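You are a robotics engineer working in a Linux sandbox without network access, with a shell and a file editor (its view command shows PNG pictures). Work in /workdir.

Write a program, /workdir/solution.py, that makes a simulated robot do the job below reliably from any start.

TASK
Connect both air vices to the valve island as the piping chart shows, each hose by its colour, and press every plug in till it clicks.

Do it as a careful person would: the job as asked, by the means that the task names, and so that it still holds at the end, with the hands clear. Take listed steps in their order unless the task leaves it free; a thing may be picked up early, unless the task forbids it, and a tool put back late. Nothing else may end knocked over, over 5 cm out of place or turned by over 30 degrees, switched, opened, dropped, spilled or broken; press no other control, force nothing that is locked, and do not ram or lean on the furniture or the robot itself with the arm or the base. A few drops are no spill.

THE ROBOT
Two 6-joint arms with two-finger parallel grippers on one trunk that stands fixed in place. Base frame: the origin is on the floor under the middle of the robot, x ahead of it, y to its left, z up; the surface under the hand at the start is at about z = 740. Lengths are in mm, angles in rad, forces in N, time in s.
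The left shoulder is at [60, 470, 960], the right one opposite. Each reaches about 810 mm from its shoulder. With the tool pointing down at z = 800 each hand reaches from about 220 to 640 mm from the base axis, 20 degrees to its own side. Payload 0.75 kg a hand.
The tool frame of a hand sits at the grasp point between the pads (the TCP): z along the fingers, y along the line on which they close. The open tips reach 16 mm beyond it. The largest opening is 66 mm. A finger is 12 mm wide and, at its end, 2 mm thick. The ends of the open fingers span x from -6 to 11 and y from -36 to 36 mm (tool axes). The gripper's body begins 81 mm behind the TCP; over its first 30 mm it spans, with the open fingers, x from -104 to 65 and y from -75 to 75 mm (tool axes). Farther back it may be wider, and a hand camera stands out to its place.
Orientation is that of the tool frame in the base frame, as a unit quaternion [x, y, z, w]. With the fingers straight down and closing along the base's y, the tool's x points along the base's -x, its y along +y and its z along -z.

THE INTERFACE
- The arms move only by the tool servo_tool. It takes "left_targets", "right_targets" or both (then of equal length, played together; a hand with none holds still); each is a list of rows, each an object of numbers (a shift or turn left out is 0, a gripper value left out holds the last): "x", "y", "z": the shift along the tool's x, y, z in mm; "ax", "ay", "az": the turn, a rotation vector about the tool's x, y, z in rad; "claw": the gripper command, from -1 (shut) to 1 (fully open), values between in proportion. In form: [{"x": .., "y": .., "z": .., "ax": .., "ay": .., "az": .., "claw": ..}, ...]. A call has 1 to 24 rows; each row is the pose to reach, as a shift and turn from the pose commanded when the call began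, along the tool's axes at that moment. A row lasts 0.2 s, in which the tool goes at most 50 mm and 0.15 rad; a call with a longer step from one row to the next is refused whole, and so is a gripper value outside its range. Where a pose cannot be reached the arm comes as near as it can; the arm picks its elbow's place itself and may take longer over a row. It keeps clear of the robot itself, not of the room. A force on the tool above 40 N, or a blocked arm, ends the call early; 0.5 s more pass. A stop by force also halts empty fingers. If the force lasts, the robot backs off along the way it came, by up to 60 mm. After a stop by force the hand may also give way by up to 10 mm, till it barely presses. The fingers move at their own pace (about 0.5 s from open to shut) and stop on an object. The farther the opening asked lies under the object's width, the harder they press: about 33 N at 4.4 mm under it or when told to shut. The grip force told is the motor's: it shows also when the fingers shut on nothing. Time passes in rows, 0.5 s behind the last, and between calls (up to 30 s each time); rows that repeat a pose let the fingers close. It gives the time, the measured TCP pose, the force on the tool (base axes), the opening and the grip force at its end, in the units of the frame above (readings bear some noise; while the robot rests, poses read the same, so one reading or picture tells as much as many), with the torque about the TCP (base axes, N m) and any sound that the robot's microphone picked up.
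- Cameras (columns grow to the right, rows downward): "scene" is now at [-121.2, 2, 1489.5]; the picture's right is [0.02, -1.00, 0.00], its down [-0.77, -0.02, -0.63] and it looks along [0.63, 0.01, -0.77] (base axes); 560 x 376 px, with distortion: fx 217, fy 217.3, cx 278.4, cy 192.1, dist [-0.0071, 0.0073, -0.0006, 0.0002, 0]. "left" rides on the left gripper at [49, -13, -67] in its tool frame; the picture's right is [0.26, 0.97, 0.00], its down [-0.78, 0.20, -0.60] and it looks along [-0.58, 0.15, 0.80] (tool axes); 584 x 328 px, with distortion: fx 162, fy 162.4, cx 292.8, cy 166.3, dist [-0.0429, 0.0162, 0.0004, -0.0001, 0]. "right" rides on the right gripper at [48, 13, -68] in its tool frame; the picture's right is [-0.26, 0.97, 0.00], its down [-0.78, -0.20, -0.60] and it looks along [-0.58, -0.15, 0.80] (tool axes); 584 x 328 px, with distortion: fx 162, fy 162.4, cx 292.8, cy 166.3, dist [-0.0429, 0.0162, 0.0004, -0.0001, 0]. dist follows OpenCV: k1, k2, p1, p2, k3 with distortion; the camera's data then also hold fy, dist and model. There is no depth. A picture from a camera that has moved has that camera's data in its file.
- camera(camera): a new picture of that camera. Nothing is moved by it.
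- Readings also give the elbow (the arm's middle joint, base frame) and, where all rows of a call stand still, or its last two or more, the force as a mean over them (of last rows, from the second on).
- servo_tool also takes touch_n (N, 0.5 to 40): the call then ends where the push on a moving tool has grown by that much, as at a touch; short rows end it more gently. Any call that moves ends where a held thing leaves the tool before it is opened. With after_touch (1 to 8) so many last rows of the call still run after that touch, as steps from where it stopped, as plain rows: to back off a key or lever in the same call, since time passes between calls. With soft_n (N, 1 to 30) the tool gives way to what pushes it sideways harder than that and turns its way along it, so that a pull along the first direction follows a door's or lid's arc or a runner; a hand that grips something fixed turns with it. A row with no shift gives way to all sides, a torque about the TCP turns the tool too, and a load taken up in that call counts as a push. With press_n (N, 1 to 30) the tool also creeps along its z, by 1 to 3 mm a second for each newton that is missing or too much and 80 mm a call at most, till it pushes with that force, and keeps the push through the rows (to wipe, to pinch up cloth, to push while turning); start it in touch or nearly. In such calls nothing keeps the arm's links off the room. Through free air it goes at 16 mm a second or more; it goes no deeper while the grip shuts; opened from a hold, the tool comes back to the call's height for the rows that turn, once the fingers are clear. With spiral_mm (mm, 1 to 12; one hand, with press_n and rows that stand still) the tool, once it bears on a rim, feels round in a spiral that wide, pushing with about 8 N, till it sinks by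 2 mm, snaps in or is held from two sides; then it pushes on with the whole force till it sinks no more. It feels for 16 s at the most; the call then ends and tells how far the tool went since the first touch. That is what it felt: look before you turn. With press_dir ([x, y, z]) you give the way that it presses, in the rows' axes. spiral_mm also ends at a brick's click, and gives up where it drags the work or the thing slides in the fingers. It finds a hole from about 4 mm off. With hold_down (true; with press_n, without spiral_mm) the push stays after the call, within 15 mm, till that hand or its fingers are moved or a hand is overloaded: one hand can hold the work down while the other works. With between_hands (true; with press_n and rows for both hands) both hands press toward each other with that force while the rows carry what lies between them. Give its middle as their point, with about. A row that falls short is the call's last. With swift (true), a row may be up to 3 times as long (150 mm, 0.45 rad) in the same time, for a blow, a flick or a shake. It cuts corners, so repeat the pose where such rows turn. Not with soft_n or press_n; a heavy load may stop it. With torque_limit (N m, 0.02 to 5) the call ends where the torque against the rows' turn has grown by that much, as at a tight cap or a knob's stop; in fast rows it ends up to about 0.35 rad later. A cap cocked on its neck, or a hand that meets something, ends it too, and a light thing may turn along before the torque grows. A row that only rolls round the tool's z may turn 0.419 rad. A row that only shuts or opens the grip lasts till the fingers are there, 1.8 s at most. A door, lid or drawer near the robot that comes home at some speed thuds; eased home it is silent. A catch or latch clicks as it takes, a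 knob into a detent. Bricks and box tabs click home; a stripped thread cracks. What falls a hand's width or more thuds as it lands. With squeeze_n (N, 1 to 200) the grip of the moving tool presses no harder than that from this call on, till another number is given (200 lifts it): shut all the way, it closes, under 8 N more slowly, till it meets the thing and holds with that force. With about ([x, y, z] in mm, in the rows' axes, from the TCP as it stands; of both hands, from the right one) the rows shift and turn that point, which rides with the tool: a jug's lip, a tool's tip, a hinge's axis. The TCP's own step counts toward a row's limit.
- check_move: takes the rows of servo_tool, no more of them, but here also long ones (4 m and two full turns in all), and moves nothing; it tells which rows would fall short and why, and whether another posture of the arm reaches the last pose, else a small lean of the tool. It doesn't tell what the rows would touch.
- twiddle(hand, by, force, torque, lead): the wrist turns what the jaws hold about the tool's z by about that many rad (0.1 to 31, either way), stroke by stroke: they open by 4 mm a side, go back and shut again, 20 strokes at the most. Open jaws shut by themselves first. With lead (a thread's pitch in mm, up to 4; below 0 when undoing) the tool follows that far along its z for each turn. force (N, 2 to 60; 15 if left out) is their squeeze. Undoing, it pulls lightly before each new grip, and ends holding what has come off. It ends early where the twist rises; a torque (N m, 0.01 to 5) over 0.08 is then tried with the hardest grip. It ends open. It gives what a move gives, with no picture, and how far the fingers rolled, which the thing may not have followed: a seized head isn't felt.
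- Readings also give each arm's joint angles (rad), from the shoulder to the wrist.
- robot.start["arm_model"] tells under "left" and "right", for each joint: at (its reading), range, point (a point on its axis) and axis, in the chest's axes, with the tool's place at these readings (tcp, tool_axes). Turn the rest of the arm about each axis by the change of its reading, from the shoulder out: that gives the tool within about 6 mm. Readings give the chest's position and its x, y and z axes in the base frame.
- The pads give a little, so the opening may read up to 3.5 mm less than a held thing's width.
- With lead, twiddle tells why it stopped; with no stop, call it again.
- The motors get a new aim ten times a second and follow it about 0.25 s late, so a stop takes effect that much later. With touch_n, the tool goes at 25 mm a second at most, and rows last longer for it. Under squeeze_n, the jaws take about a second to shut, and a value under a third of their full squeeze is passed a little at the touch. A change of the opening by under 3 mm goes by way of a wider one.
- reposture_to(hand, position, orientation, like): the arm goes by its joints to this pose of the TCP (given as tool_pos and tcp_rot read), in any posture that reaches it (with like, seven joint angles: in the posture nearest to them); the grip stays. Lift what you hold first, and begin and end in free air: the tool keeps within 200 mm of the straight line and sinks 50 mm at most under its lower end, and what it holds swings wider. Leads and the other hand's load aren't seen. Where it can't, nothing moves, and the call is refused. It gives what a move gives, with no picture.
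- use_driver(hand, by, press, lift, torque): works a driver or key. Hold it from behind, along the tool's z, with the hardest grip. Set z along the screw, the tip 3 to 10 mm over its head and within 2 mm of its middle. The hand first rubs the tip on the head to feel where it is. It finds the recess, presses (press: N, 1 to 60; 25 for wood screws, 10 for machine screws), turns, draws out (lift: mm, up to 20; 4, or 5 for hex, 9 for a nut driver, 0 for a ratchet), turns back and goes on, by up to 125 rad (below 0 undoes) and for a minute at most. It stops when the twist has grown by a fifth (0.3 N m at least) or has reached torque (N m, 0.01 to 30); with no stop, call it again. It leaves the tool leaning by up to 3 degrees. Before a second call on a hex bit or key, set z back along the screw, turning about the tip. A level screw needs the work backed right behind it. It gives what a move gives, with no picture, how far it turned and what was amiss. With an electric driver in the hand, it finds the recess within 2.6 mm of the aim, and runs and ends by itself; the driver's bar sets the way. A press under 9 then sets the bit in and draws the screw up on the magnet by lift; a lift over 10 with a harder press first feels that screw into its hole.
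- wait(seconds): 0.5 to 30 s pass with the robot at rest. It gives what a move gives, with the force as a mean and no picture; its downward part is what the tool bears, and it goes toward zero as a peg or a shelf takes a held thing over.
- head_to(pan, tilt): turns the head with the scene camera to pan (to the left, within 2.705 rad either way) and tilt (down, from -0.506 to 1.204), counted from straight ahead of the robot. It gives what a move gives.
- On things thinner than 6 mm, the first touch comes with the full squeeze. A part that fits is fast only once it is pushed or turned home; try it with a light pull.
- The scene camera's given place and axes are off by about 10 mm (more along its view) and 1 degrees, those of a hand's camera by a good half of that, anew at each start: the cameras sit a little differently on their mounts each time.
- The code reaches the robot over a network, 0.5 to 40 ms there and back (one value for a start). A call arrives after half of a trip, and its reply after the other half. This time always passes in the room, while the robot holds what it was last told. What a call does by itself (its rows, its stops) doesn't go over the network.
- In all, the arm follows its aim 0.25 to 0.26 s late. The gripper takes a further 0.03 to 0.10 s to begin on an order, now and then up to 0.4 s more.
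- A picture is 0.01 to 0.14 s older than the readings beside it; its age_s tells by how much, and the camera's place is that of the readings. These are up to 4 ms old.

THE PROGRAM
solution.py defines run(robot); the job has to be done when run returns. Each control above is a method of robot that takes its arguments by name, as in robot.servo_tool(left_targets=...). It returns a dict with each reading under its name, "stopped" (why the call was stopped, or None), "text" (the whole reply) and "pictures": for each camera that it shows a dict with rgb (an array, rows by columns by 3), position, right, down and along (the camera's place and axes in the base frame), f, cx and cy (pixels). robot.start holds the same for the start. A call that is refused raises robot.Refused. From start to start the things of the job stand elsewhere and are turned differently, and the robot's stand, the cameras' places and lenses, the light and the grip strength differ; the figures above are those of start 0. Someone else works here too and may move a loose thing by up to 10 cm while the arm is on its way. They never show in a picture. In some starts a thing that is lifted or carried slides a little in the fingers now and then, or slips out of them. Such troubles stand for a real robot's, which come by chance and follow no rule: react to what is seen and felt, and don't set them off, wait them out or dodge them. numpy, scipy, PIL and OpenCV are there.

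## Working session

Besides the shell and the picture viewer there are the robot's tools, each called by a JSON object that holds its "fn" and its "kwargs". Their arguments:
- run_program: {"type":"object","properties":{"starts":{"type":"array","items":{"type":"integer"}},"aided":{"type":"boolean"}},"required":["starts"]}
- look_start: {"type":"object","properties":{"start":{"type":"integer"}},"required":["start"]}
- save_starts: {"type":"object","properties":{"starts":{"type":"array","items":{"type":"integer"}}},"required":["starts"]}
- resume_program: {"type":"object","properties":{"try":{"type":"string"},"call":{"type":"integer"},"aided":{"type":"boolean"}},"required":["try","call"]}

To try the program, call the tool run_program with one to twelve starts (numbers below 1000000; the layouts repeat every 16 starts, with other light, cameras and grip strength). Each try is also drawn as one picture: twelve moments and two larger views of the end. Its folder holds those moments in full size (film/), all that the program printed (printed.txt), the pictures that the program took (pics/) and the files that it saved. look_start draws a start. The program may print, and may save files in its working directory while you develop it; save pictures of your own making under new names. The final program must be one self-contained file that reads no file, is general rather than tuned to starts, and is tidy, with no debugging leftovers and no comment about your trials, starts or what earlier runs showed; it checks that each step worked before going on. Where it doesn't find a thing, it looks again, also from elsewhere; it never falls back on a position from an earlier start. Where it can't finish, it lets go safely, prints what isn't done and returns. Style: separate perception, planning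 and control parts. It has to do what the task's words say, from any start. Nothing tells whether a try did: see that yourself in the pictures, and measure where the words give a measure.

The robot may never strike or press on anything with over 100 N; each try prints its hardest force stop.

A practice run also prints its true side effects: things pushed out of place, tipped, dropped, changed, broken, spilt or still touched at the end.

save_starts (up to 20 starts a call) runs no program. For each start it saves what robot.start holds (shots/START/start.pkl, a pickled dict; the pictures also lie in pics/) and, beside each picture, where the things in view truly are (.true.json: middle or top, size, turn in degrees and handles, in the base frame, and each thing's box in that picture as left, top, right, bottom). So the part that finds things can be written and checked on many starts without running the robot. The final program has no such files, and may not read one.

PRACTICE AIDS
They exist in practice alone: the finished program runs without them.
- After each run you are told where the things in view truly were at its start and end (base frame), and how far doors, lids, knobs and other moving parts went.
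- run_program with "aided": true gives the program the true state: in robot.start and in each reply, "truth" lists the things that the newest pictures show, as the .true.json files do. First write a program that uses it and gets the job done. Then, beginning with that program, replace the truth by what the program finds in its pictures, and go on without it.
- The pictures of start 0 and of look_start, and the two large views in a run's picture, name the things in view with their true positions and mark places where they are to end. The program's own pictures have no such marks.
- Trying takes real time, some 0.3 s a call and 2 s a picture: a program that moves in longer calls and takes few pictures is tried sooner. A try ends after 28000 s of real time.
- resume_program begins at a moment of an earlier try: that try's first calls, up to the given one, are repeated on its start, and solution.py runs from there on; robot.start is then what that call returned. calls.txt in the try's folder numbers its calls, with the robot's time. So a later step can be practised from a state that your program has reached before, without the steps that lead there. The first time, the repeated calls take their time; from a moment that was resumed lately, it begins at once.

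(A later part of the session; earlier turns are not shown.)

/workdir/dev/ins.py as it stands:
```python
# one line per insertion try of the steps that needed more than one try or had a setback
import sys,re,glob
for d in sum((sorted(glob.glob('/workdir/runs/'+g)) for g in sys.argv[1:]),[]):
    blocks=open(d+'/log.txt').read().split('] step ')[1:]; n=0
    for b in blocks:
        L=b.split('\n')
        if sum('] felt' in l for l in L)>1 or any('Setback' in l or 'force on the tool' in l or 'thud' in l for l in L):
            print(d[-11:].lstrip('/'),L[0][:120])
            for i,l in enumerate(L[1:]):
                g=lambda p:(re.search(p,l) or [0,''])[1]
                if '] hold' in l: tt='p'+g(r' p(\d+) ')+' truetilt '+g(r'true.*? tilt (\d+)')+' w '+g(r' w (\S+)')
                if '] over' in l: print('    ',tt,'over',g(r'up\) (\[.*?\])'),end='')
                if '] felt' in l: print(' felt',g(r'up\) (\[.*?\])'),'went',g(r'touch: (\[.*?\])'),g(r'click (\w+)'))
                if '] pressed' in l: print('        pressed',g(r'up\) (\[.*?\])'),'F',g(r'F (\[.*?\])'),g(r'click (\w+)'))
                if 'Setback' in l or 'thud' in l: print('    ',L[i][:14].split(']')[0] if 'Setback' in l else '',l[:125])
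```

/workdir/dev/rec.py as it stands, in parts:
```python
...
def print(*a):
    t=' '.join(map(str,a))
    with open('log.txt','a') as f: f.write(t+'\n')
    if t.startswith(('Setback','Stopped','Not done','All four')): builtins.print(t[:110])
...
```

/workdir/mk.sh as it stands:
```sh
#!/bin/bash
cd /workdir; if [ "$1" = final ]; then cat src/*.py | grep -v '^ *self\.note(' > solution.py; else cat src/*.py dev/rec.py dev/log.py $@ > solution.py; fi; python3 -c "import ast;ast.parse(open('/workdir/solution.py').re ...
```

```bash
cd /workdir && python3 - <<'EOF'
import re,glob,numpy as np
for r in ('019','024','025'):
    E=np.array([[float(x) for x in m.split()] for f in glob.glob(f'runs/{r}_start*/log.txt') for m in re.findall(r'err\(tool\) \[(.*?)\]',open(f).read())])
    print(r,len(E),E.mean(0).round(2),E.std(0).round(2),abs(E).max(0))
EOF
python3 dev/ins.py '025_*'; grep -l "thud" runs/025_*/log.txt; grep -c "views 1[0-9]" runs/025_*/log.txt; cat runs/025_start73/printed.txt | tail -5
```

```text
019 107 [-0.22  0.14  0.74] [0.96 0.98 1.15] [3.21 4.6  3.73]
024 106 [0.38 0.11 0.99] [1.58 1.61 1.38] [6.21 4.8  4.27]
025 98 [-0.57 -0.03  0.52] [0.96 0.82 1.  ] [2.73 2.89 3.08]
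025_start73 blue [438.  49. 756.] -> A2 right lean 35 side [-0.75  0.06  0.65] w 34.0 reach 11.0 heading 0 cost 2.6
     p128 truetilt  w 15.1 over [-1.02  0.31  6.31] felt [0.49 2.69 0.04] went [0.4, 1.8, -1.0] False
     [420 p128 t802 Setback: the plug has not gone into the port.
runs/025_start64/log.txt:0
runs/025_start65/log.txt:1
runs/025_start66/log.txt:0
runs/025_start67/log.txt:1
runs/025_start68/log.txt:0
runs/025_start69/log.txt:0
runs/025_start70/log.txt:0
runs/025_start71/log.txt:0
runs/025_start72/log.txt:0
runs/025_start73/log.txt:1
runs/025_start74/log.txt:0
runs/025_start75/log.txt:0
Setback: the plug has not gone into the port.
All four hoses are connected.
```

View /workdir/runs/025_start73/film.png

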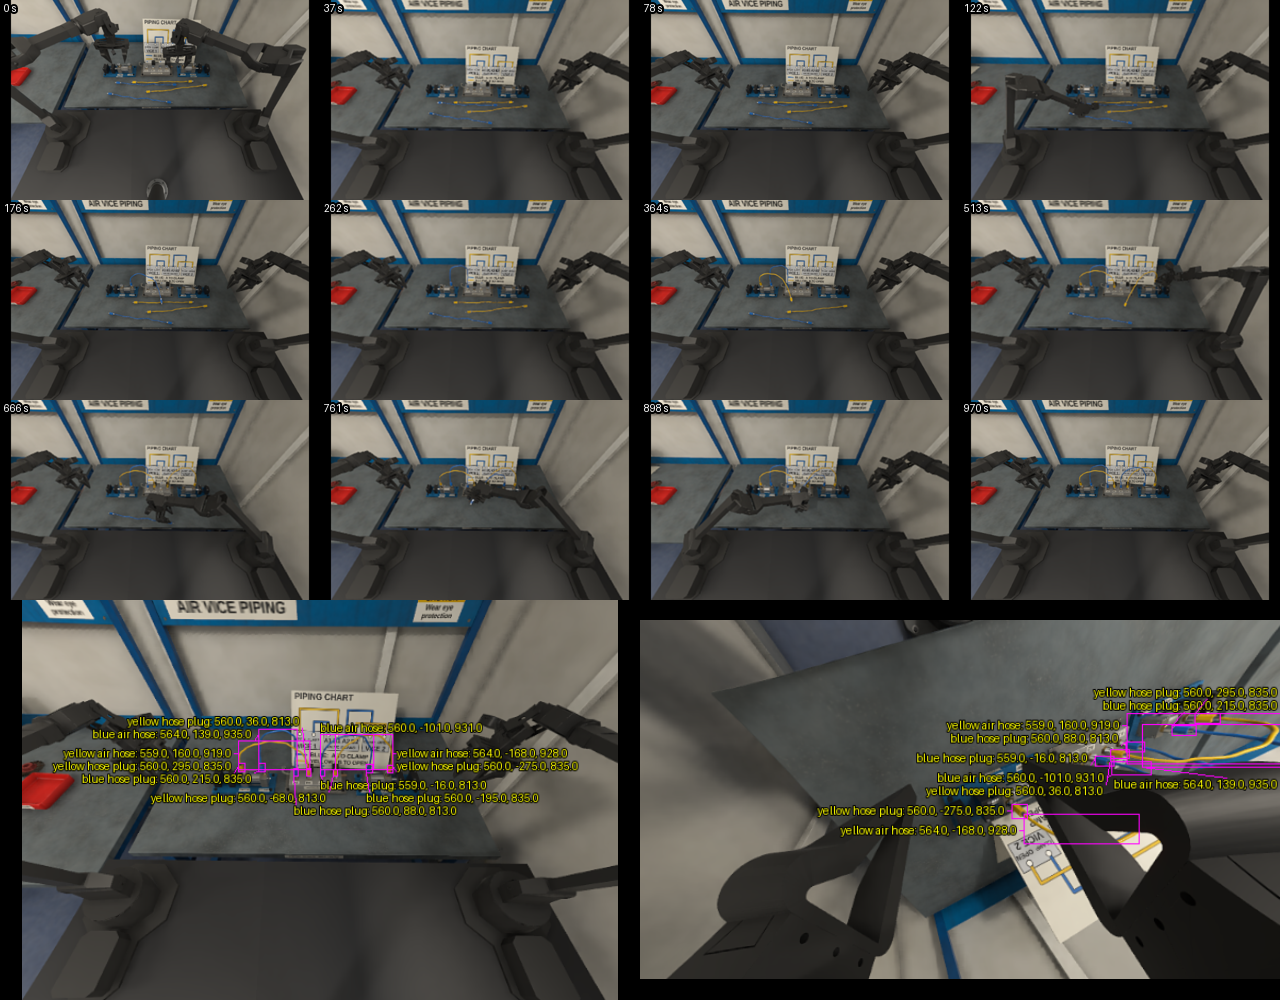

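```bash
cd /workdir && cp -r src bak/src_025 && ./mk.sh final && md5sum solution.py && grep -n "open(\|pickle\|truth\|note(" solution.py; grep -n "#" solution.py | grep -v "====" | cut -c1-150; sed -n '/^class Job/,/def go/p' solution.py
```

```text
1937 solution.py
51adc6c048c0d5c9556187216e069736  solution.py
14:# Geometry: the robot's build and the make of the parts
29:# Corners of a finger and of its pad in tool axes, y counted from the pad; then a fingertip's back and front corner.
35:# The ports from left to right: name, place along the row, height of the mouth.
39:# The piping chart: the two ports and the colour of each hose.
43:# A plug, measured from its middle toward the stem's tip, and the hose between two plugs.
52:# What the opening reads with a plug held across its flats and across its corners.
144:# Perception: cameras and their calibration
439:# Perception: the row of ports
558:# Perception: plugs and hoses
954:# Planning: what the arms must keep clear of
957:# Low and high corners of the rig's parts in its own axes: the island and the chart, then a vice.
964:# Balls that fill a finger (y counted from its pad) and the left gripper's body: x, y, z, radius.
1042:# Planning: postures and paths
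1045:# Where the left hand's camera looks from: eye, target, and the side that the fingers hide.
1151:# Planning: grips, insertions and the next step
1154:# The fingers lean toward the stem, so that the hose passes the gripper and the camera sees the port.
1158:# How far the fingertips pass the plug's axis: at best, for pressing it home, and for just moving it.
1163:# With one plug upright, the hose arches over and its other plug stands about this far away.
1500:# Control
1509:    # How far each joint trails its command for friction, and how far it gives per N m.
1663:# The job
class Job:
    """Pipes the hoses one plug at a time: look, choose a step, take the plug, press it home."""
    ROUNDS = 30

    def __init__(self, robot):
        self.robot = robot
        self.arms = {hand: Arm(robot, hand) for hand in SIDE}
        self.head = self.bench = None
        self.filled = set()
        self.views, self.trail, self.setbacks, self.pushed = [], [], [], []

    def scene_view(self):
        view = View('scene', self.robot.camera(camera='scene')['pictures']['scene'])
        return view.locate(self.head or view.told_mount())

    def tour(self, spots, shift=(0, 0, 0)):
        """Take a view from each spot with each hand's camera."""
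        views = []
        for hand, arm in self.arms.items():
            for q in (lookout(hand, spot, shift) for spot in spots):
                if q is not None:
                    arm.follow([q])
                    views.append(arm.view())
            arm.follow([lookout(hand, PARK)])
        return views

    def survey(self):
        """Look at the rig from many sides, to calibrate the cameras and find the ports."""
        for hand, arm in self.arms.items():
            arm.jump(lookout(hand, PARK))
        self.robot.head_to(pan=0.0, tilt=0.9)
        views = [self.scene_view()]
        for shift in ((0, 0, 0), (20, 40, 20), (-20, -40, 30)):
            views += self.tour(SURVEY, shift)
            calibration = Calibration(views)
            for track in feature_tracks(views):
                calibration.add(track)
            calibration.solve((20, 8, 3, 1.2))
            rig = find_rig(calibration)
            if rig is not None and all(calibration.support(hand) > 100 for hand in SIDE):
                break
        else:
            raise Trouble('the ports were not found')
        self.head = calibration.mount('scene')
        for hand, arm in self.arms.items():
            arm.calibrate(calibration.mount(hand))
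        self.bench = Bench(rig, [], [])

    def seen_filled(self):
        """The filled ports whose plugs are seen to be home; one that was pushed again is allowed its latch's play."""
        return {port for port in self.filled
                if shows_plug(self.views, self.bench.rig, port, 1.6 + 1.5 * self.pushed.count(port))}

    def look(self, thoroughly):
        """Find the plugs and hoses anew, from further spots too if anything is in doubt."""
        rig = self.bench.rig
        self.views = [self.scene_view()] + self.tour(LOOKOUTS)
        if not thoroughly and self.seen_filled() == self.filled:
            self.bench = see_bench(self.views, rig, self.filled)
            if self.bench.is_clear():
                return
        self.views += self.tour(MORE_LOOKOUTS)
        self.filled = self.seen_filled()
        self.bench = see_bench(self.views, rig, self.filled)

    def go(self, arm, goal, obstacles):
```

{"fn": "run_program", "kwargs": {"starts": [76,77,78,79,1002,2007,3014,4011,5000,6002,7001,8003], "aided": false}}

```text
start 76: the program ran to its end; ended at 841 s after 450 calls; force stops 0; side effects: none; picture: runs/026_start76/film.png
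truly, at the start (base frame, mm): blue air hose middle [247.0, 51.0, 744.0]; blue hose plug middle [261.0, 264.0, 748.0], turned -152.0 degrees; blue hose plug middle [232.0, -161.0, 748.0], turned -130.0 degrees; yellow air hose middle [348.0, -34.0, 744.0]; yellow hose plug middle [324.0, 177.0, 748.0], turned -167.0 degrees; yellow hose plug middle [372.0, -246.0, 748.0], turned 174.0 degrees; blue air hose middle [354.0, 49.0, 744.0]; blue hose plug middle [333.0, 261.0, 748.0], turned -170.0 degrees; blue hose plug middle [375.0, -163.0, 748.0], turned 174.0 degrees; yellow air hose middle [411.0, -43.0, 744.0]; yellow hose plug middle [404.0, 170.0, 748.0], turned -147.0 degrees; yellow hose plug middle [419.0, -256.0, 748.0], turned -146.0 degrees; piping chart middle [701.0, -110.0, 873.0], turned -94.0 degrees
truly, at the end (base frame, mm): blue air hose middle [515.0, -102.0, 931.0]; blue hose plug middle [510.0, -16.0, 813.0], turned 13.0 degrees; blue hose plug middle [510.0, -194.0, 835.0], turned 29.0 degrees; yellow air hose middle [512.0, -167.0, 929.0]; yellow hose plug middle [509.0, -68.0, 813.0], turned 29.0 degrees; yellow hose plug middle [510.0, -275.0, 835.0], turned -123.0 degrees; blue air hose middle [509.0, 139.0, 934.0]; blue hose plug middle [510.0, 215.0, 835.0], turned 0.0 degrees; blue hose plug middle [510.0, 88.0, 813.0], turned 144.0 degrees; yellow air hose middle [519.0, 160.0, 918.0]; yellow hose plug middle [510.0, 295.0, 835.0], turned -56.0 degrees; yellow hose plug middle [510.0, 36.0, 813.0], turned -151.0 degrees
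A yellow plug has clicked into OPEN 1.
A yellow plug has clicked into B1.
A blue plug has clicked into CLAMP 1.
A blue plug has clicked into A1.
A yellow plug has clicked into OPEN 2.
A yellow plug has clicked into B2.
A blue plug has clicked into A2.
A blue plug has clicked into CLAMP 2.
All four hoses are connected.

start 77: the program ran to its end; ended at 884 s after 474 calls; force stops 0; side effects: none; picture: runs/026_start77/film.png
truly, at the start (base frame, mm): blue air hose middle [285.0, 82.0, 744.0]; blue hose plug middle [305.0, 294.0, 748.0], turned 150.0 degrees; blue hose plug middle [262.0, -130.0, 748.0], turned 39.0 degrees; yellow air hose middle [363.0, 85.0, 744.0]; yellow hose plug middle [403.0, 293.0, 748.0], turned 166.0 degrees; yellow hose plug middle [288.0, -113.0, 748.0], turned -5.0 degrees; blue air hose middle [338.0, -25.0, 746.0]; blue hose plug middle [322.0, 187.0, 748.0], turned 167.0 degrees; blue hose plug middle [350.0, -238.0, 748.0], turned 20.0 degrees; yellow air hose middle [408.0, -17.0, 744.0]; yellow hose plug middle [417.0, 196.0, 748.0], turned -151.0 degrees; yellow hose plug middle [400.0, -230.0, 748.0], turned -150.0 degrees
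truly, at the end (base frame, mm): blue air hose middle [506.0, 140.0, 934.0]; blue hose plug middle [510.0, 215.0, 835.0], turned 0.0 degrees; blue hose plug middle [510.0, 88.0, 813.0], turned 91.0 degrees; yellow air hose middle [518.0, 158.0, 918.0]; yellow hose plug middle [510.0, 295.0, 835.0], turned -55.0 degrees; yellow hose plug middle [510.0, 36.0, 813.0], turned 173.0 degrees; blue air hose middle [512.0, -101.0, 931.0]; blue hose plug middle [510.0, -16.0, 813.0], turned 87.0 degrees; blue hose plug middle [510.0, -195.0, 835.0], turned -177.0 degrees; yellow air hose middle [515.0, -167.0, 929.0]; yellow hose plug middle [510.0, -68.0, 813.0], turned 5.0 degrees; yellow hose plug middle [510.0, -275.0, 835.0], turned -120.0 degrees
A yellow plug has clicked into OPEN 2.
A yellow plug has clicked into B2.
A blue plug has clicked into CLAMP 2.
A blue plug has clicked into A2.
A yellow plug has clicked into OPEN 1.
A yellow plug has clicked into B1.
A blue plug has clicked into CLAMP 1.
A blue plug has clicked into A1.
All four hoses are connected.

start 78: the program ran to its end; ended at 861 s after 462 calls; force stops 0; side effects: none; picture: runs/026_start78/film.png
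truly, at the start (base frame, mm): blue air hose middle [324.0, 143.0, 744.0]; blue hose plug middle [321.0, 356.0, 748.0], turned -147.0 degrees; blue hose plug middle [326.0, -70.0, 748.0], turned -126.0 degrees; yellow air hose middle [345.0, -9.0, 744.0]; yellow hose plug middle [357.0, 203.0, 748.0], turned -152.0 degrees; yellow hose plug middle [334.0, -222.0, 748.0], turned -151.0 degrees; blue air hose middle [406.0, 143.0, 744.0]; blue hose plug middle [402.0, 356.0, 748.0], turned -147.0 degrees; blue hose plug middle [410.0, -70.0, 748.0], turned -125.0 degrees; yellow air hose middle [451.0, 44.0, 744.0]; yellow hose plug middle [457.0, 257.0, 748.0], turned -150.0 degrees; yellow hose plug middle [446.0, -169.0, 748.0], turned -149.0 degrees
truly, at the end (base frame, mm): blue air hose middle [561.0, -51.0, 931.0]; blue hose plug middle [560.0, 34.0, 813.0], turned 88.0 degrees; blue hose plug middle [560.0, -145.0, 835.0], turned -172.0 degrees; yellow air hose middle [563.0, -118.0, 929.0]; yellow hose plug middle [560.0, -18.0, 813.0], turned -11.0 degrees; yellow hose plug middle [560.0, -225.0, 835.0], turned -118.0 degrees; blue air hose middle [558.0, 190.0, 934.0]; blue hose plug middle [560.0, 265.0, 835.0], turned 9.0 degrees; blue hose plug middle [560.0, 138.0, 813.0], turned 91.0 degrees; yellow air hose middle [569.0, 209.0, 918.0]; yellow hose plug middle [560.0, 345.0, 835.0], turned -46.0 degrees; yellow hose plug middle [560.0, 86.0, 813.0], turned 180.0 degrees
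A yellow plug has clicked into OPEN 1.
A yellow plug has clicked into B1.
A blue plug has clicked into CLAMP 1.
A blue plug has clicked into A1.
A yellow plug has clicked into OPEN 2.
A yellow plug has clicked into B2.
A blue plug has clicked into CLAMP 2.
A blue plug has clicked into A2.
All four hoses are connected.

start 79: the program ran to its end; ended at 858 s after 454 calls; force stops 0; side effects: none; picture: runs/026_start79/film.png
truly, at the start (base frame, mm): blue air hose middle [336.0, 228.0, 744.0]; blue hose plug middle [385.0, 436.0, 748.0], turned 155.0 degrees; blue hose plug middle [276.0, 24.0, 748.0], turned 156.0 degrees; yellow air hose middle [326.0, -7.0, 745.0]; yellow hose plug middle [307.0, 205.0, 749.0], turned -80.0 degrees; yellow hose plug middle [326.0, -220.0, 748.0], turned -179.0 degrees; blue air hose middle [355.0, 74.0, 746.0]; blue hose plug middle [326.0, 286.0, 749.0], turned -81.0 degrees; blue hose plug middle [372.0, -138.0, 748.0], turned 148.0 degrees; yellow air hose middle [417.0, 151.0, 744.0]; yellow hose plug middle [427.0, 363.0, 748.0], turned 164.0 degrees; yellow hose plug middle [426.0, -62.0, 748.0], turned -177.0 degrees; piping chart middle [761.0, 221.0, 873.0], turned -91.0 degrees
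truly, at the end (base frame, mm): blue air hose middle [513.0, 236.0, 934.0]; blue hose plug middle [510.0, 315.0, 835.0], turned -52.0 degrees; blue hose plug middle [509.0, 188.0, 813.0], turned 150.0 degrees; yellow air hose middle [512.0, -67.0, 929.0]; yellow hose plug middle [509.0, 32.0, 814.0], turned 28.0 degrees; yellow hose plug middle [510.0, -175.0, 835.0], turned -118.0 degrees; blue air hose middle [511.0, 1.0, 931.0]; blue hose plug middle [511.0, 84.0, 813.0], turned 90.0 degrees; blue hose plug middle [510.0, -95.0, 835.0], turned -167.0 degrees; yellow air hose middle [505.0, 259.0, 919.0]; yellow hose plug middle [510.0, 395.0, 835.0], turned -71.0 degrees; yellow hose plug middle [509.0, 136.0, 814.0], turned 176.0 degrees
A yellow plug has clicked into OPEN 2.
A yellow plug has clicked into B2.
A blue plug has clicked into CLAMP 2.
A blue plug has clicked into A2.
A blue plug has clicked into CLAMP 1.
A blue plug has clicked into A1.
A yellow plug has clicked into OPEN 1.
A yellow plug has clicked into B1.
All four hoses are connected.

start 1002: the program ran to its end; ended at 878 s after 470 calls; force stops 0; side effects: none; picture: runs/026_start1002/film.png
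truly, at the start (base frame, mm): blue air hose middle [327.0, 118.0, 744.0]; blue hose plug middle [359.0, 328.0, 748.0], turned -156.0 degrees; blue hose plug middle [294.0, -93.0, 748.0], turned -136.0 degrees; yellow air hose middle [332.0, 20.0, 744.0]; yellow hose plug middle [365.0, 230.0, 748.0], turned 82.0 degrees; yellow hose plug middle [300.0, -191.0, 748.0], turned 160.0 degrees; blue air hose middle [415.0, 144.0, 744.0]; blue hose plug middle [459.0, 349.0, 748.0], turned -56.0 degrees; blue hose plug middle [414.0, -68.0, 748.0], turned -157.0 degrees; yellow air hose middle [424.0, 64.0, 747.0]; yellow hose plug middle [315.0, 246.0, 749.0], turned -53.0 degrees; yellow hose plug middle [493.0, -135.0, 748.0], turned 32.0 degrees
truly, at the end (base frame, mm): blue air hose middle [560.0, -52.0, 931.0]; blue hose plug middle [559.0, 34.0, 813.0], turned 59.0 degrees; blue hose plug middle [560.0, -145.0, 835.0], turned -179.0 degrees; yellow air hose middle [563.0, -117.0, 929.0]; yellow hose plug middle [560.0, -18.0, 813.0], turned 11.0 degrees; yellow hose plug middle [560.0, -225.0, 835.0], turned -117.0 degrees; blue air hose middle [556.0, 189.0, 934.0]; blue hose plug middle [560.0, 265.0, 835.0], turned 8.0 degrees; blue hose plug middle [560.0, 138.0, 813.0], turned 91.0 degrees; yellow air hose middle [569.0, 210.0, 918.0]; yellow hose plug middle [560.0, 345.0, 835.0], turned -46.0 degrees; yellow hose plug middle [560.0, 86.0, 813.0], turned -151.0 degrees
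A yellow plug has clicked into OPEN 1.
A yellow plug has clicked into B1.
A blue plug has clicked into CLAMP 1.
A blue plug has clicked into A1.
A yellow plug has clicked into OPEN 2.
A yellow plug has clicked into B2.
A blue plug has clicked into CLAMP 2.
A blue plug has clicked into A2.
All four hoses are connected.

start 2007: the program ran to its end; ended at 828 s after 456 calls; force stops 0; side effects: none; picture: runs/026_start2007/film.png
truly, at the start (base frame, mm): blue air hose middle [303.0, 119.0, 746.0]; blue hose plug middle [322.0, 328.0, 748.0], turned -175.0 degrees; blue hose plug middle [216.0, -69.0, 749.0], turned -127.0 degrees; yellow air hose middle [272.0, 44.0, 744.0]; yellow hose plug middle [239.0, 254.0, 748.0], turned -145.0 degrees; yellow hose plug middle [299.0, -167.0, 748.0], turned -130.0 degrees; blue air hose middle [374.0, 113.0, 744.0]; blue hose plug middle [388.0, 325.0, 748.0], turned -152.0 degrees; blue hose plug middle [361.0, -100.0, 748.0], turned -130.0 degrees; yellow air hose middle [401.0, -86.0, 744.0]; yellow hose plug middle [428.0, 125.0, 748.0], turned -156.0 degrees; yellow hose plug middle [373.0, -297.0, 748.0], turned -155.0 degrees; piping chart middle [718.0, -101.0, 873.0], turned -91.0 degrees
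truly, at the end (base frame, mm): blue air hose middle [514.0, 137.0, 934.0]; blue hose plug middle [510.0, 216.0, 835.0], turned -62.0 degrees; blue hose plug middle [510.0, 88.0, 813.0], turned 148.0 degrees; yellow air hose middle [509.0, 164.0, 916.0]; yellow hose plug middle [510.0, 295.0, 835.0], turned 100.0 degrees; yellow hose plug middle [510.0, 36.0, 813.0], turned 177.0 degrees; blue air hose middle [512.0, -103.0, 932.0]; blue hose plug middle [510.0, -16.0, 813.0], turned 29.0 degrees; blue hose plug middle [510.0, -195.0, 835.0], turned -171.0 degrees; yellow air hose middle [514.0, -169.0, 929.0]; yellow hose plug middle [510.0, -68.0, 813.0], turned -27.0 degrees; yellow hose plug middle [510.0, -275.0, 835.0], turned -124.0 degrees
A yellow plug has clicked into OPEN 2.
A yellow plug has clicked into B2.
A blue plug has clicked into CLAMP 2.
A blue plug has clicked into A2.
A blue plug has clicked into CLAMP 1.
A blue plug has clicked into A1.
A yellow plug has clicked into B1.
A yellow plug has clicked into OPEN 1.
All four hoses are connected.

start 3014: the program ran to its end; ended at 900 s after 485 calls; force stops 0; side effects: none; picture: runs/026_start3014/film.png
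truly, at the start (base frame, mm): blue air hose middle [299.0, 170.0, 744.0]; blue hose plug middle [286.0, 382.0, 748.0], turned -145.0 degrees; blue hose plug middle [310.0, -43.0, 748.0], turned -123.0 degrees; yellow air hose middle [332.0, 47.0, 744.0]; yellow hose plug middle [346.0, 259.0, 748.0], turned -153.0 degrees; yellow hose plug middle [319.0, -166.0, 748.0], turned -152.0 degrees; blue air hose middle [451.0, 210.0, 748.0]; blue hose plug middle [465.0, 423.0, 748.0], turned -180.0 degrees; blue hose plug middle [422.0, -1.0, 748.0], turned -14.0 degrees; yellow air hose middle [417.0, 79.0, 744.0]; yellow hose plug middle [373.0, 287.0, 748.0], turned 177.0 degrees; yellow hose plug middle [445.0, -132.0, 748.0], turned 128.0 degrees
truly, at the end (base frame, mm): blue air hose middle [564.0, -3.0, 931.0]; blue hose plug middle [560.0, 84.0, 813.0], turned 61.0 degrees; blue hose plug middle [560.0, -95.0, 835.0], turned -166.0 degrees; yellow air hose middle [557.0, 258.0, 919.0]; yellow hose plug middle [560.0, 395.0, 835.0], turned -49.0 degrees; yellow hose plug middle [559.0, 136.0, 813.0], turned 159.0 degrees; blue air hose middle [561.0, 246.0, 936.0]; blue hose plug middle [560.0, 315.0, 835.0], turned -142.0 degrees; blue hose plug middle [559.0, 188.0, 814.0], turned -112.0 degrees; yellow air hose middle [565.0, -69.0, 929.0]; yellow hose plug middle [560.0, 32.0, 813.0], turned -9.0 degrees; yellow hose plug middle [560.0, -175.0, 835.0], turned -124.0 degrees
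A blue plug has clicked into CLAMP 1.
A blue plug has clicked into A1.
A yellow plug has clicked into OPEN 2.
A yellow plug has clicked into B2.
A yellow plug has clicked into OPEN 1.
A yellow plug has clicked into B1.
A blue plug has clicked into CLAMP 2.
A blue plug has clicked into A2.
All four hoses are connected.

start 4011: the program ran to its end; ended at 882 s after 458 calls; force stops 0; side effects: none; picture: runs/026_start4011/film.png
truly, at the start (base frame, mm): blue air hose middle [262.0, 28.0, 744.0]; blue hose plug middle [281.0, 240.0, 748.0], turned -154.0 degrees; blue hose plug middle [242.0, -184.0, 748.0], turned -132.0 degrees; yellow air hose middle [323.0, -186.0, 744.0]; yellow hose plug middle [331.0, 27.0, 748.0], turned -151.0 degrees; yellow hose plug middle [315.0, -399.0, 748.0], turned -150.0 degrees; blue air hose middle [390.0, -32.0, 744.0]; blue hose plug middle [390.0, 181.0, 748.0], turned -148.0 degrees; blue hose plug middle [388.0, -245.0, 748.0], turned -127.0 degrees; yellow air hose middle [419.0, -155.0, 744.0]; yellow hose plug middle [409.0, 57.0, 748.0], turned -146.0 degrees; yellow hose plug middle [428.0, -368.0, 748.0], turned -146.0 degrees
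truly, at the end (base frame, mm): blue air hose middle [506.0, 39.0, 934.0]; blue hose plug middle [510.0, 115.0, 835.0], turned -7.0 degrees; blue hose plug middle [510.0, -12.0, 813.0], turned 75.0 degrees; yellow air hose middle [513.0, -266.0, 929.0]; yellow hose plug middle [509.0, -168.0, 813.0], turned 30.0 degrees; yellow hose plug middle [510.0, -374.0, 835.0], turned -138.0 degrees; blue air hose middle [512.0, -204.0, 932.0]; blue hose plug middle [509.0, -116.0, 814.0], turned -2.0 degrees; blue hose plug middle [510.0, -295.0, 835.0], turned -127.0 degrees; yellow air hose middle [521.0, 61.0, 919.0]; yellow hose plug middle [510.0, 195.0, 835.0], turned -31.0 degrees; yellow hose plug middle [510.0, -63.0, 813.0], turned -151.0 degrees
A blue plug has clicked into CLAMP 2.
A blue plug has clicked into A2.
A yellow plug has clicked into OPEN 1.
A yellow plug has clicked into B1.
A yellow plug has clicked into OPEN 2.
A yellow plug has clicked into B2.
A blue plug has clicked into CLAMP 1.
A blue plug has clicked into A1.
All four hoses are connected.

start 5000: the program ran to its end; ended at 985 s after 546 calls; force stops 0; side effects: none; picture: runs/026_start5000/film.png
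truly, at the start (base frame, mm): blue air hose middle [346.0, 218.0, 744.0]; blue hose plug middle [361.0, 431.0, 748.0], turned -152.0 degrees; blue hose plug middle [331.0, 6.0, 748.0], turned -130.0 degrees; yellow air hose middle [379.0, -59.0, 744.0]; yellow hose plug middle [376.0, 153.0, 748.0], turned -148.0 degrees; yellow hose plug middle [382.0, -273.0, 748.0], turned -147.0 degrees; blue air hose middle [462.0, 171.0, 744.0]; blue hose plug middle [442.0, 383.0, 748.0], turned 129.0 degrees; blue hose plug middle [481.0, -41.0, 748.0], turned -166.0 degrees; yellow air hose middle [441.0, -61.0, 744.0]; yellow hose plug middle [432.0, 152.0, 748.0], turned -174.0 degrees; yellow hose plug middle [437.0, -274.0, 748.0], turned 168.0 degrees
truly, at the end (base frame, mm): blue air hose middle [563.0, -59.0, 932.0]; blue hose plug middle [560.0, 34.0, 814.0], turned -30.0 degrees; blue hose plug middle [560.0, -145.0, 835.0], turned 95.0 degrees; yellow air hose middle [564.0, -118.0, 929.0]; yellow hose plug middle [560.0, -18.0, 813.0], turned 9.0 degrees; yellow hose plug middle [560.0, -225.0, 835.0], turned -117.0 degrees; blue air hose middle [561.0, 189.0, 934.0]; blue hose plug middle [560.0, 265.0, 835.0], turned 8.0 degrees; blue hose plug middle [560.0, 138.0, 813.0], turned 149.0 degrees; yellow air hose middle [567.0, 209.0, 918.0]; yellow hose plug middle [560.0, 345.0, 835.0], turned -36.0 degrees; yellow hose plug middle [560.0, 86.0, 813.0], turned -178.0 degrees
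A yellow plug has clicked into OPEN 1.
A yellow plug has clicked into B1.
A blue plug has clicked into CLAMP 1.
A blue plug has clicked into A1.
A yellow plug has clicked into OPEN 2.
Setback: the plug has not gone into the port.
A yellow plug has clicked into B2.
A blue plug has clicked into A2.
A blue plug has clicked into CLAMP 2.
All four hoses are connected.

start 6002: the program ran to its end; ended at 798 s after 448 calls; force stops 0; side effects: none; picture: runs/026_start6002/film.png
truly, at the start (base frame, mm): blue air hose middle [246.0, -37.0, 744.0]; blue hose plug middle [261.0, 175.0, 748.0], turned -152.0 degrees; blue hose plug middle [230.0, -250.0, 748.0], turned -130.0 degrees; yellow air hose middle [332.0, -3.0, 744.0]; yellow hose plug middle [321.0, 210.0, 748.0], turned 167.0 degrees; yellow hose plug middle [321.0, -214.0, 748.0], turned 42.0 degrees; blue air hose middle [334.0, 68.0, 748.0]; blue hose plug middle [350.0, 278.0, 748.0], turned 1.0 degrees; blue hose plug middle [272.0, -135.0, 749.0], turned 160.0 degrees; yellow air hose middle [401.0, 32.0, 744.0]; yellow hose plug middle [408.0, 245.0, 748.0], turned -151.0 degrees; yellow hose plug middle [395.0, -181.0, 748.0], turned -150.0 degrees; piping chart middle [714.0, -28.0, 873.0], turned -86.0 degrees
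truly, at the end (base frame, mm): blue air hose middle [505.0, 190.0, 934.0]; blue hose plug middle [510.0, 265.0, 835.0], turned 18.0 degrees; blue hose plug middle [509.0, 138.0, 813.0], turned 91.0 degrees; yellow air hose middle [507.0, -119.0, 929.0]; yellow hose plug middle [510.0, -18.0, 813.0], turned -30.0 degrees; yellow hose plug middle [510.0, -225.0, 835.0], turned -120.0 degrees; blue air hose middle [508.0, -48.0, 931.0]; blue hose plug middle [510.0, 34.0, 813.0], turned -167.0 degrees; blue hose plug middle [510.0, -145.0, 835.0], turned 65.0 degrees; yellow air hose middle [519.0, 207.0, 918.0]; yellow hose plug middle [510.0, 345.0, 835.0], turned -46.0 degrees; yellow hose plug middle [510.0, 86.0, 813.0], turned 176.0 degrees
A yellow plug has clicked into OPEN 1.
A yellow plug has clicked into B1.
A blue plug has clicked into CLAMP 2.
A blue plug has clicked into A2.
A yellow plug has clicked into OPEN 2.
A yellow plug has clicked into B2.
A blue plug has clicked into CLAMP 1.
A blue plug has clicked into A1.
All four hoses are connected.

start 7001: the program ran to its end; ended at 1082 s after 586 calls; force stops 0; side effects: none; picture: runs/026_start7001/film.png
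truly, at the start (base frame, mm): blue air hose middle [310.0, 130.0, 744.0]; blue hose plug middle [345.0, 340.0, 748.0], turned -157.0 degrees; blue hose plug middle [276.0, -80.0, 748.0], turned -136.0 degrees; yellow air hose middle [391.0, -140.0, 744.0]; yellow hose plug middle [362.0, 71.0, 748.0], turned -141.0 degrees; yellow hose plug middle [420.0, -351.0, 748.0], turned -140.0 degrees; blue air hose middle [432.0, 87.0, 744.0]; blue hose plug middle [444.0, 300.0, 748.0], turned 112.0 degrees; blue hose plug middle [424.0, -126.0, 748.0], turned 121.0 degrees; yellow air hose middle [454.0, -33.0, 744.0]; yellow hose plug middle [448.0, 180.0, 748.0], turned 150.0 degrees; yellow hose plug middle [456.0, -247.0, 748.0], turned 156.0 degrees; piping chart middle [757.0, -98.0, 873.0], turned -93.0 degrees
truly, at the end (base frame, mm): blue air hose middle [559.0, -100.0, 931.0]; blue hose plug middle [559.0, -16.0, 813.0], turned 85.0 degrees; blue hose plug middle [560.0, -195.0, 836.0], turned 178.0 degrees; yellow air hose middle [563.0, -168.0, 929.0]; yellow hose plug middle [560.0, -68.0, 813.0], turned 12.0 degrees; yellow hose plug middle [560.0, -275.0, 835.0], turned -125.0 degrees; blue air hose middle [566.0, 139.0, 935.0]; blue hose plug middle [560.0, 215.0, 835.0], turned -63.0 degrees; blue hose plug middle [560.0, 88.0, 813.0], turned -151.0 degrees; yellow air hose middle [560.0, 159.0, 918.0]; yellow hose plug middle [560.0, 295.0, 835.0], turned -43.0 degrees; yellow hose plug middle [560.0, 36.0, 813.0], turned 149.0 degrees
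A blue plug has clicked into CLAMP 1.
A blue plug has clicked into A1.
Setback: the left arm was stopped: stopped in row 11 (left hand): the held thing left the tool; the commanded pose is now the measured one.
A yellow plug has clicked into OPEN 1.
A yellow plug has clicked into B1.
A yellow plug has clicked into OPEN 2.
A yellow plug has clicked into B2.
A blue plug has clicked into CLAMP 2.
Setback: the plug has not gone into the port.
A blue plug has clicked into A2.
All four hoses are connected.

start 8003: the program ran to its end; ended at 850 s after 458 calls; force stops 0; side effects: none; picture: runs/026_start8003/film.png
truly, at the start (base frame, mm): blue air hose middle [249.0, 70.0, 744.0]; blue hose plug middle [266.0, 282.0, 748.0], turned 164.0 degrees; blue hose plug middle [212.0, -139.0, 748.0], turned -7.0 degrees; yellow air hose middle [273.0, -1.0, 744.0]; yellow hose plug middle [310.0, 209.0, 748.0], turned 180.0 degrees; yellow hose plug middle [239.0, -212.0, 748.0], turned 175.0 degrees; blue air hose middle [423.0, 57.0, 745.0]; blue hose plug middle [427.0, 269.0, 748.0], turned 177.0 degrees; blue hose plug middle [379.0, -149.0, 749.0], turned -108.0 degrees; yellow air hose middle [391.0, 8.0, 744.0]; yellow hose plug middle [387.0, 220.0, 748.0], turned 87.0 degrees; yellow hose plug middle [400.0, -205.0, 748.0], turned 169.0 degrees
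truly, at the end (base frame, mm): blue air hose middle [507.0, 140.0, 934.0]; blue hose plug middle [510.0, 215.0, 836.0], turned 13.0 degrees; blue hose plug middle [510.0, 88.0, 813.0], turned 91.0 degrees; yellow air hose middle [518.0, 158.0, 918.0]; yellow hose plug middle [510.0, 295.0, 835.0], turned -56.0 degrees; yellow hose plug middle [510.0, 36.0, 813.0], turned 158.0 degrees; blue air hose middle [512.0, -102.0, 932.0]; blue hose plug middle [510.0, -16.0, 813.0], turned 29.0 degrees; blue hose plug middle [510.0, -195.0, 835.0], turned -150.0 degrees; yellow air hose middle [511.0, -169.0, 929.0]; yellow hose plug middle [509.0, -68.0, 813.0], turned 31.0 degrees; yellow hose plug middle [510.0, -275.0, 835.0], turned -124.0 degrees
A blue plug has clicked into CLAMP 2.
A blue plug has clicked into A2.
A yellow plug has clicked into OPEN 2.
A yellow plug has clicked into B2.
A yellow plug has clicked into OPEN 1.
A yellow plug has clicked into B1.
A blue plug has clicked into CLAMP 1.
A blue plug has clicked into A1.
All four hoses are connected.
```

View /workdir/runs/026_start7001/film.png

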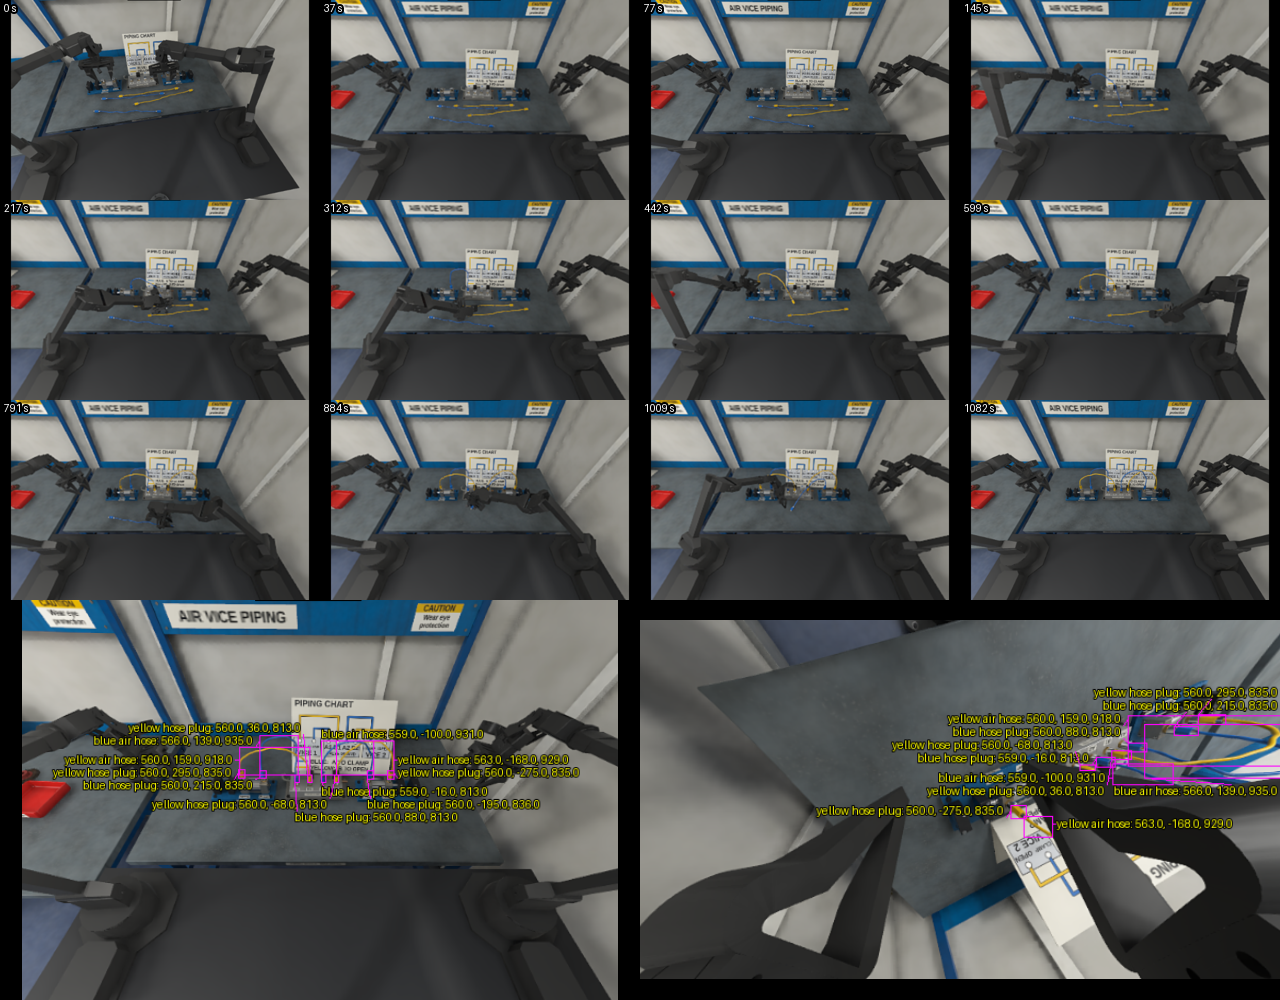

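```bash
cd /workdir && md5sum solution.py && grep -c "clicked into" runs/026_*/printed.txt && grep -H "Setback" runs/026_*/printed.txt runs/025_*/printed.txt | cut -c1-170; ls runs/026_start7001 runs/026_start7001/film; ls runs/026_start7001/pics | sed -n 58,90p | tr '\n' ' '
```

```text
51adc6c048c0d5c9556187216e069736  solution.py
runs/026_start1002/printed.txt:8
runs/026_start2007/printed.txt:8
runs/026_start3014/printed.txt:8
runs/026_start4011/printed.txt:8
runs/026_start5000/printed.txt:8
runs/026_start6002/printed.txt:8
runs/026_start7001/printed.txt:8
runs/026_start76/printed.txt:8
runs/026_start77/printed.txt:8
runs/026_start78/printed.txt:8
runs/026_start79/printed.txt:8
runs/026_start8003/printed.txt:8
runs/026_start5000/printed.txt:Setback: the plug has not gone into the port.
runs/026_start7001/printed.txt:Setback: the left arm was stopped: stopped in row 11 (left hand): the held thing left the tool; the commanded pose is now the measured one.
runs/026_start7001/printed.txt:Setback: the plug has not gone into the port.
runs/025_start73/printed.txt:Setback: the plug has not gone into the port.
runs/026_start7001:
calls.txt
film
film.png
pics
printed.txt
solution.py

runs/026_start7001/film:
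00_0s.png
01_37s.png
02_77s.png
03_145s.png
04_217s.png
05_312s.png
06_442s.png
07_599s.png
08_791s.png
09_884s.png
10_1009s.png
11_1082s.png
065_scene.png 067_left.json 067_left.png 069_left.json 069_left.png 071_left.json 071_left.png 074_left.json 074_left.png 077_right.json 077_right.png 079_right.json 079_right.png 082_right.json 082_right.png 084_right.json 084_right.png 088_left.json 088_left.png 093_left.json 093_left.png 104_left.json 104_left.png 106_left.json 106_left.png 122_scene.json 122_scene.png 124_left.json 124_left.png 126_left.json 126_left.png 128_left.json 128_left.png 
```

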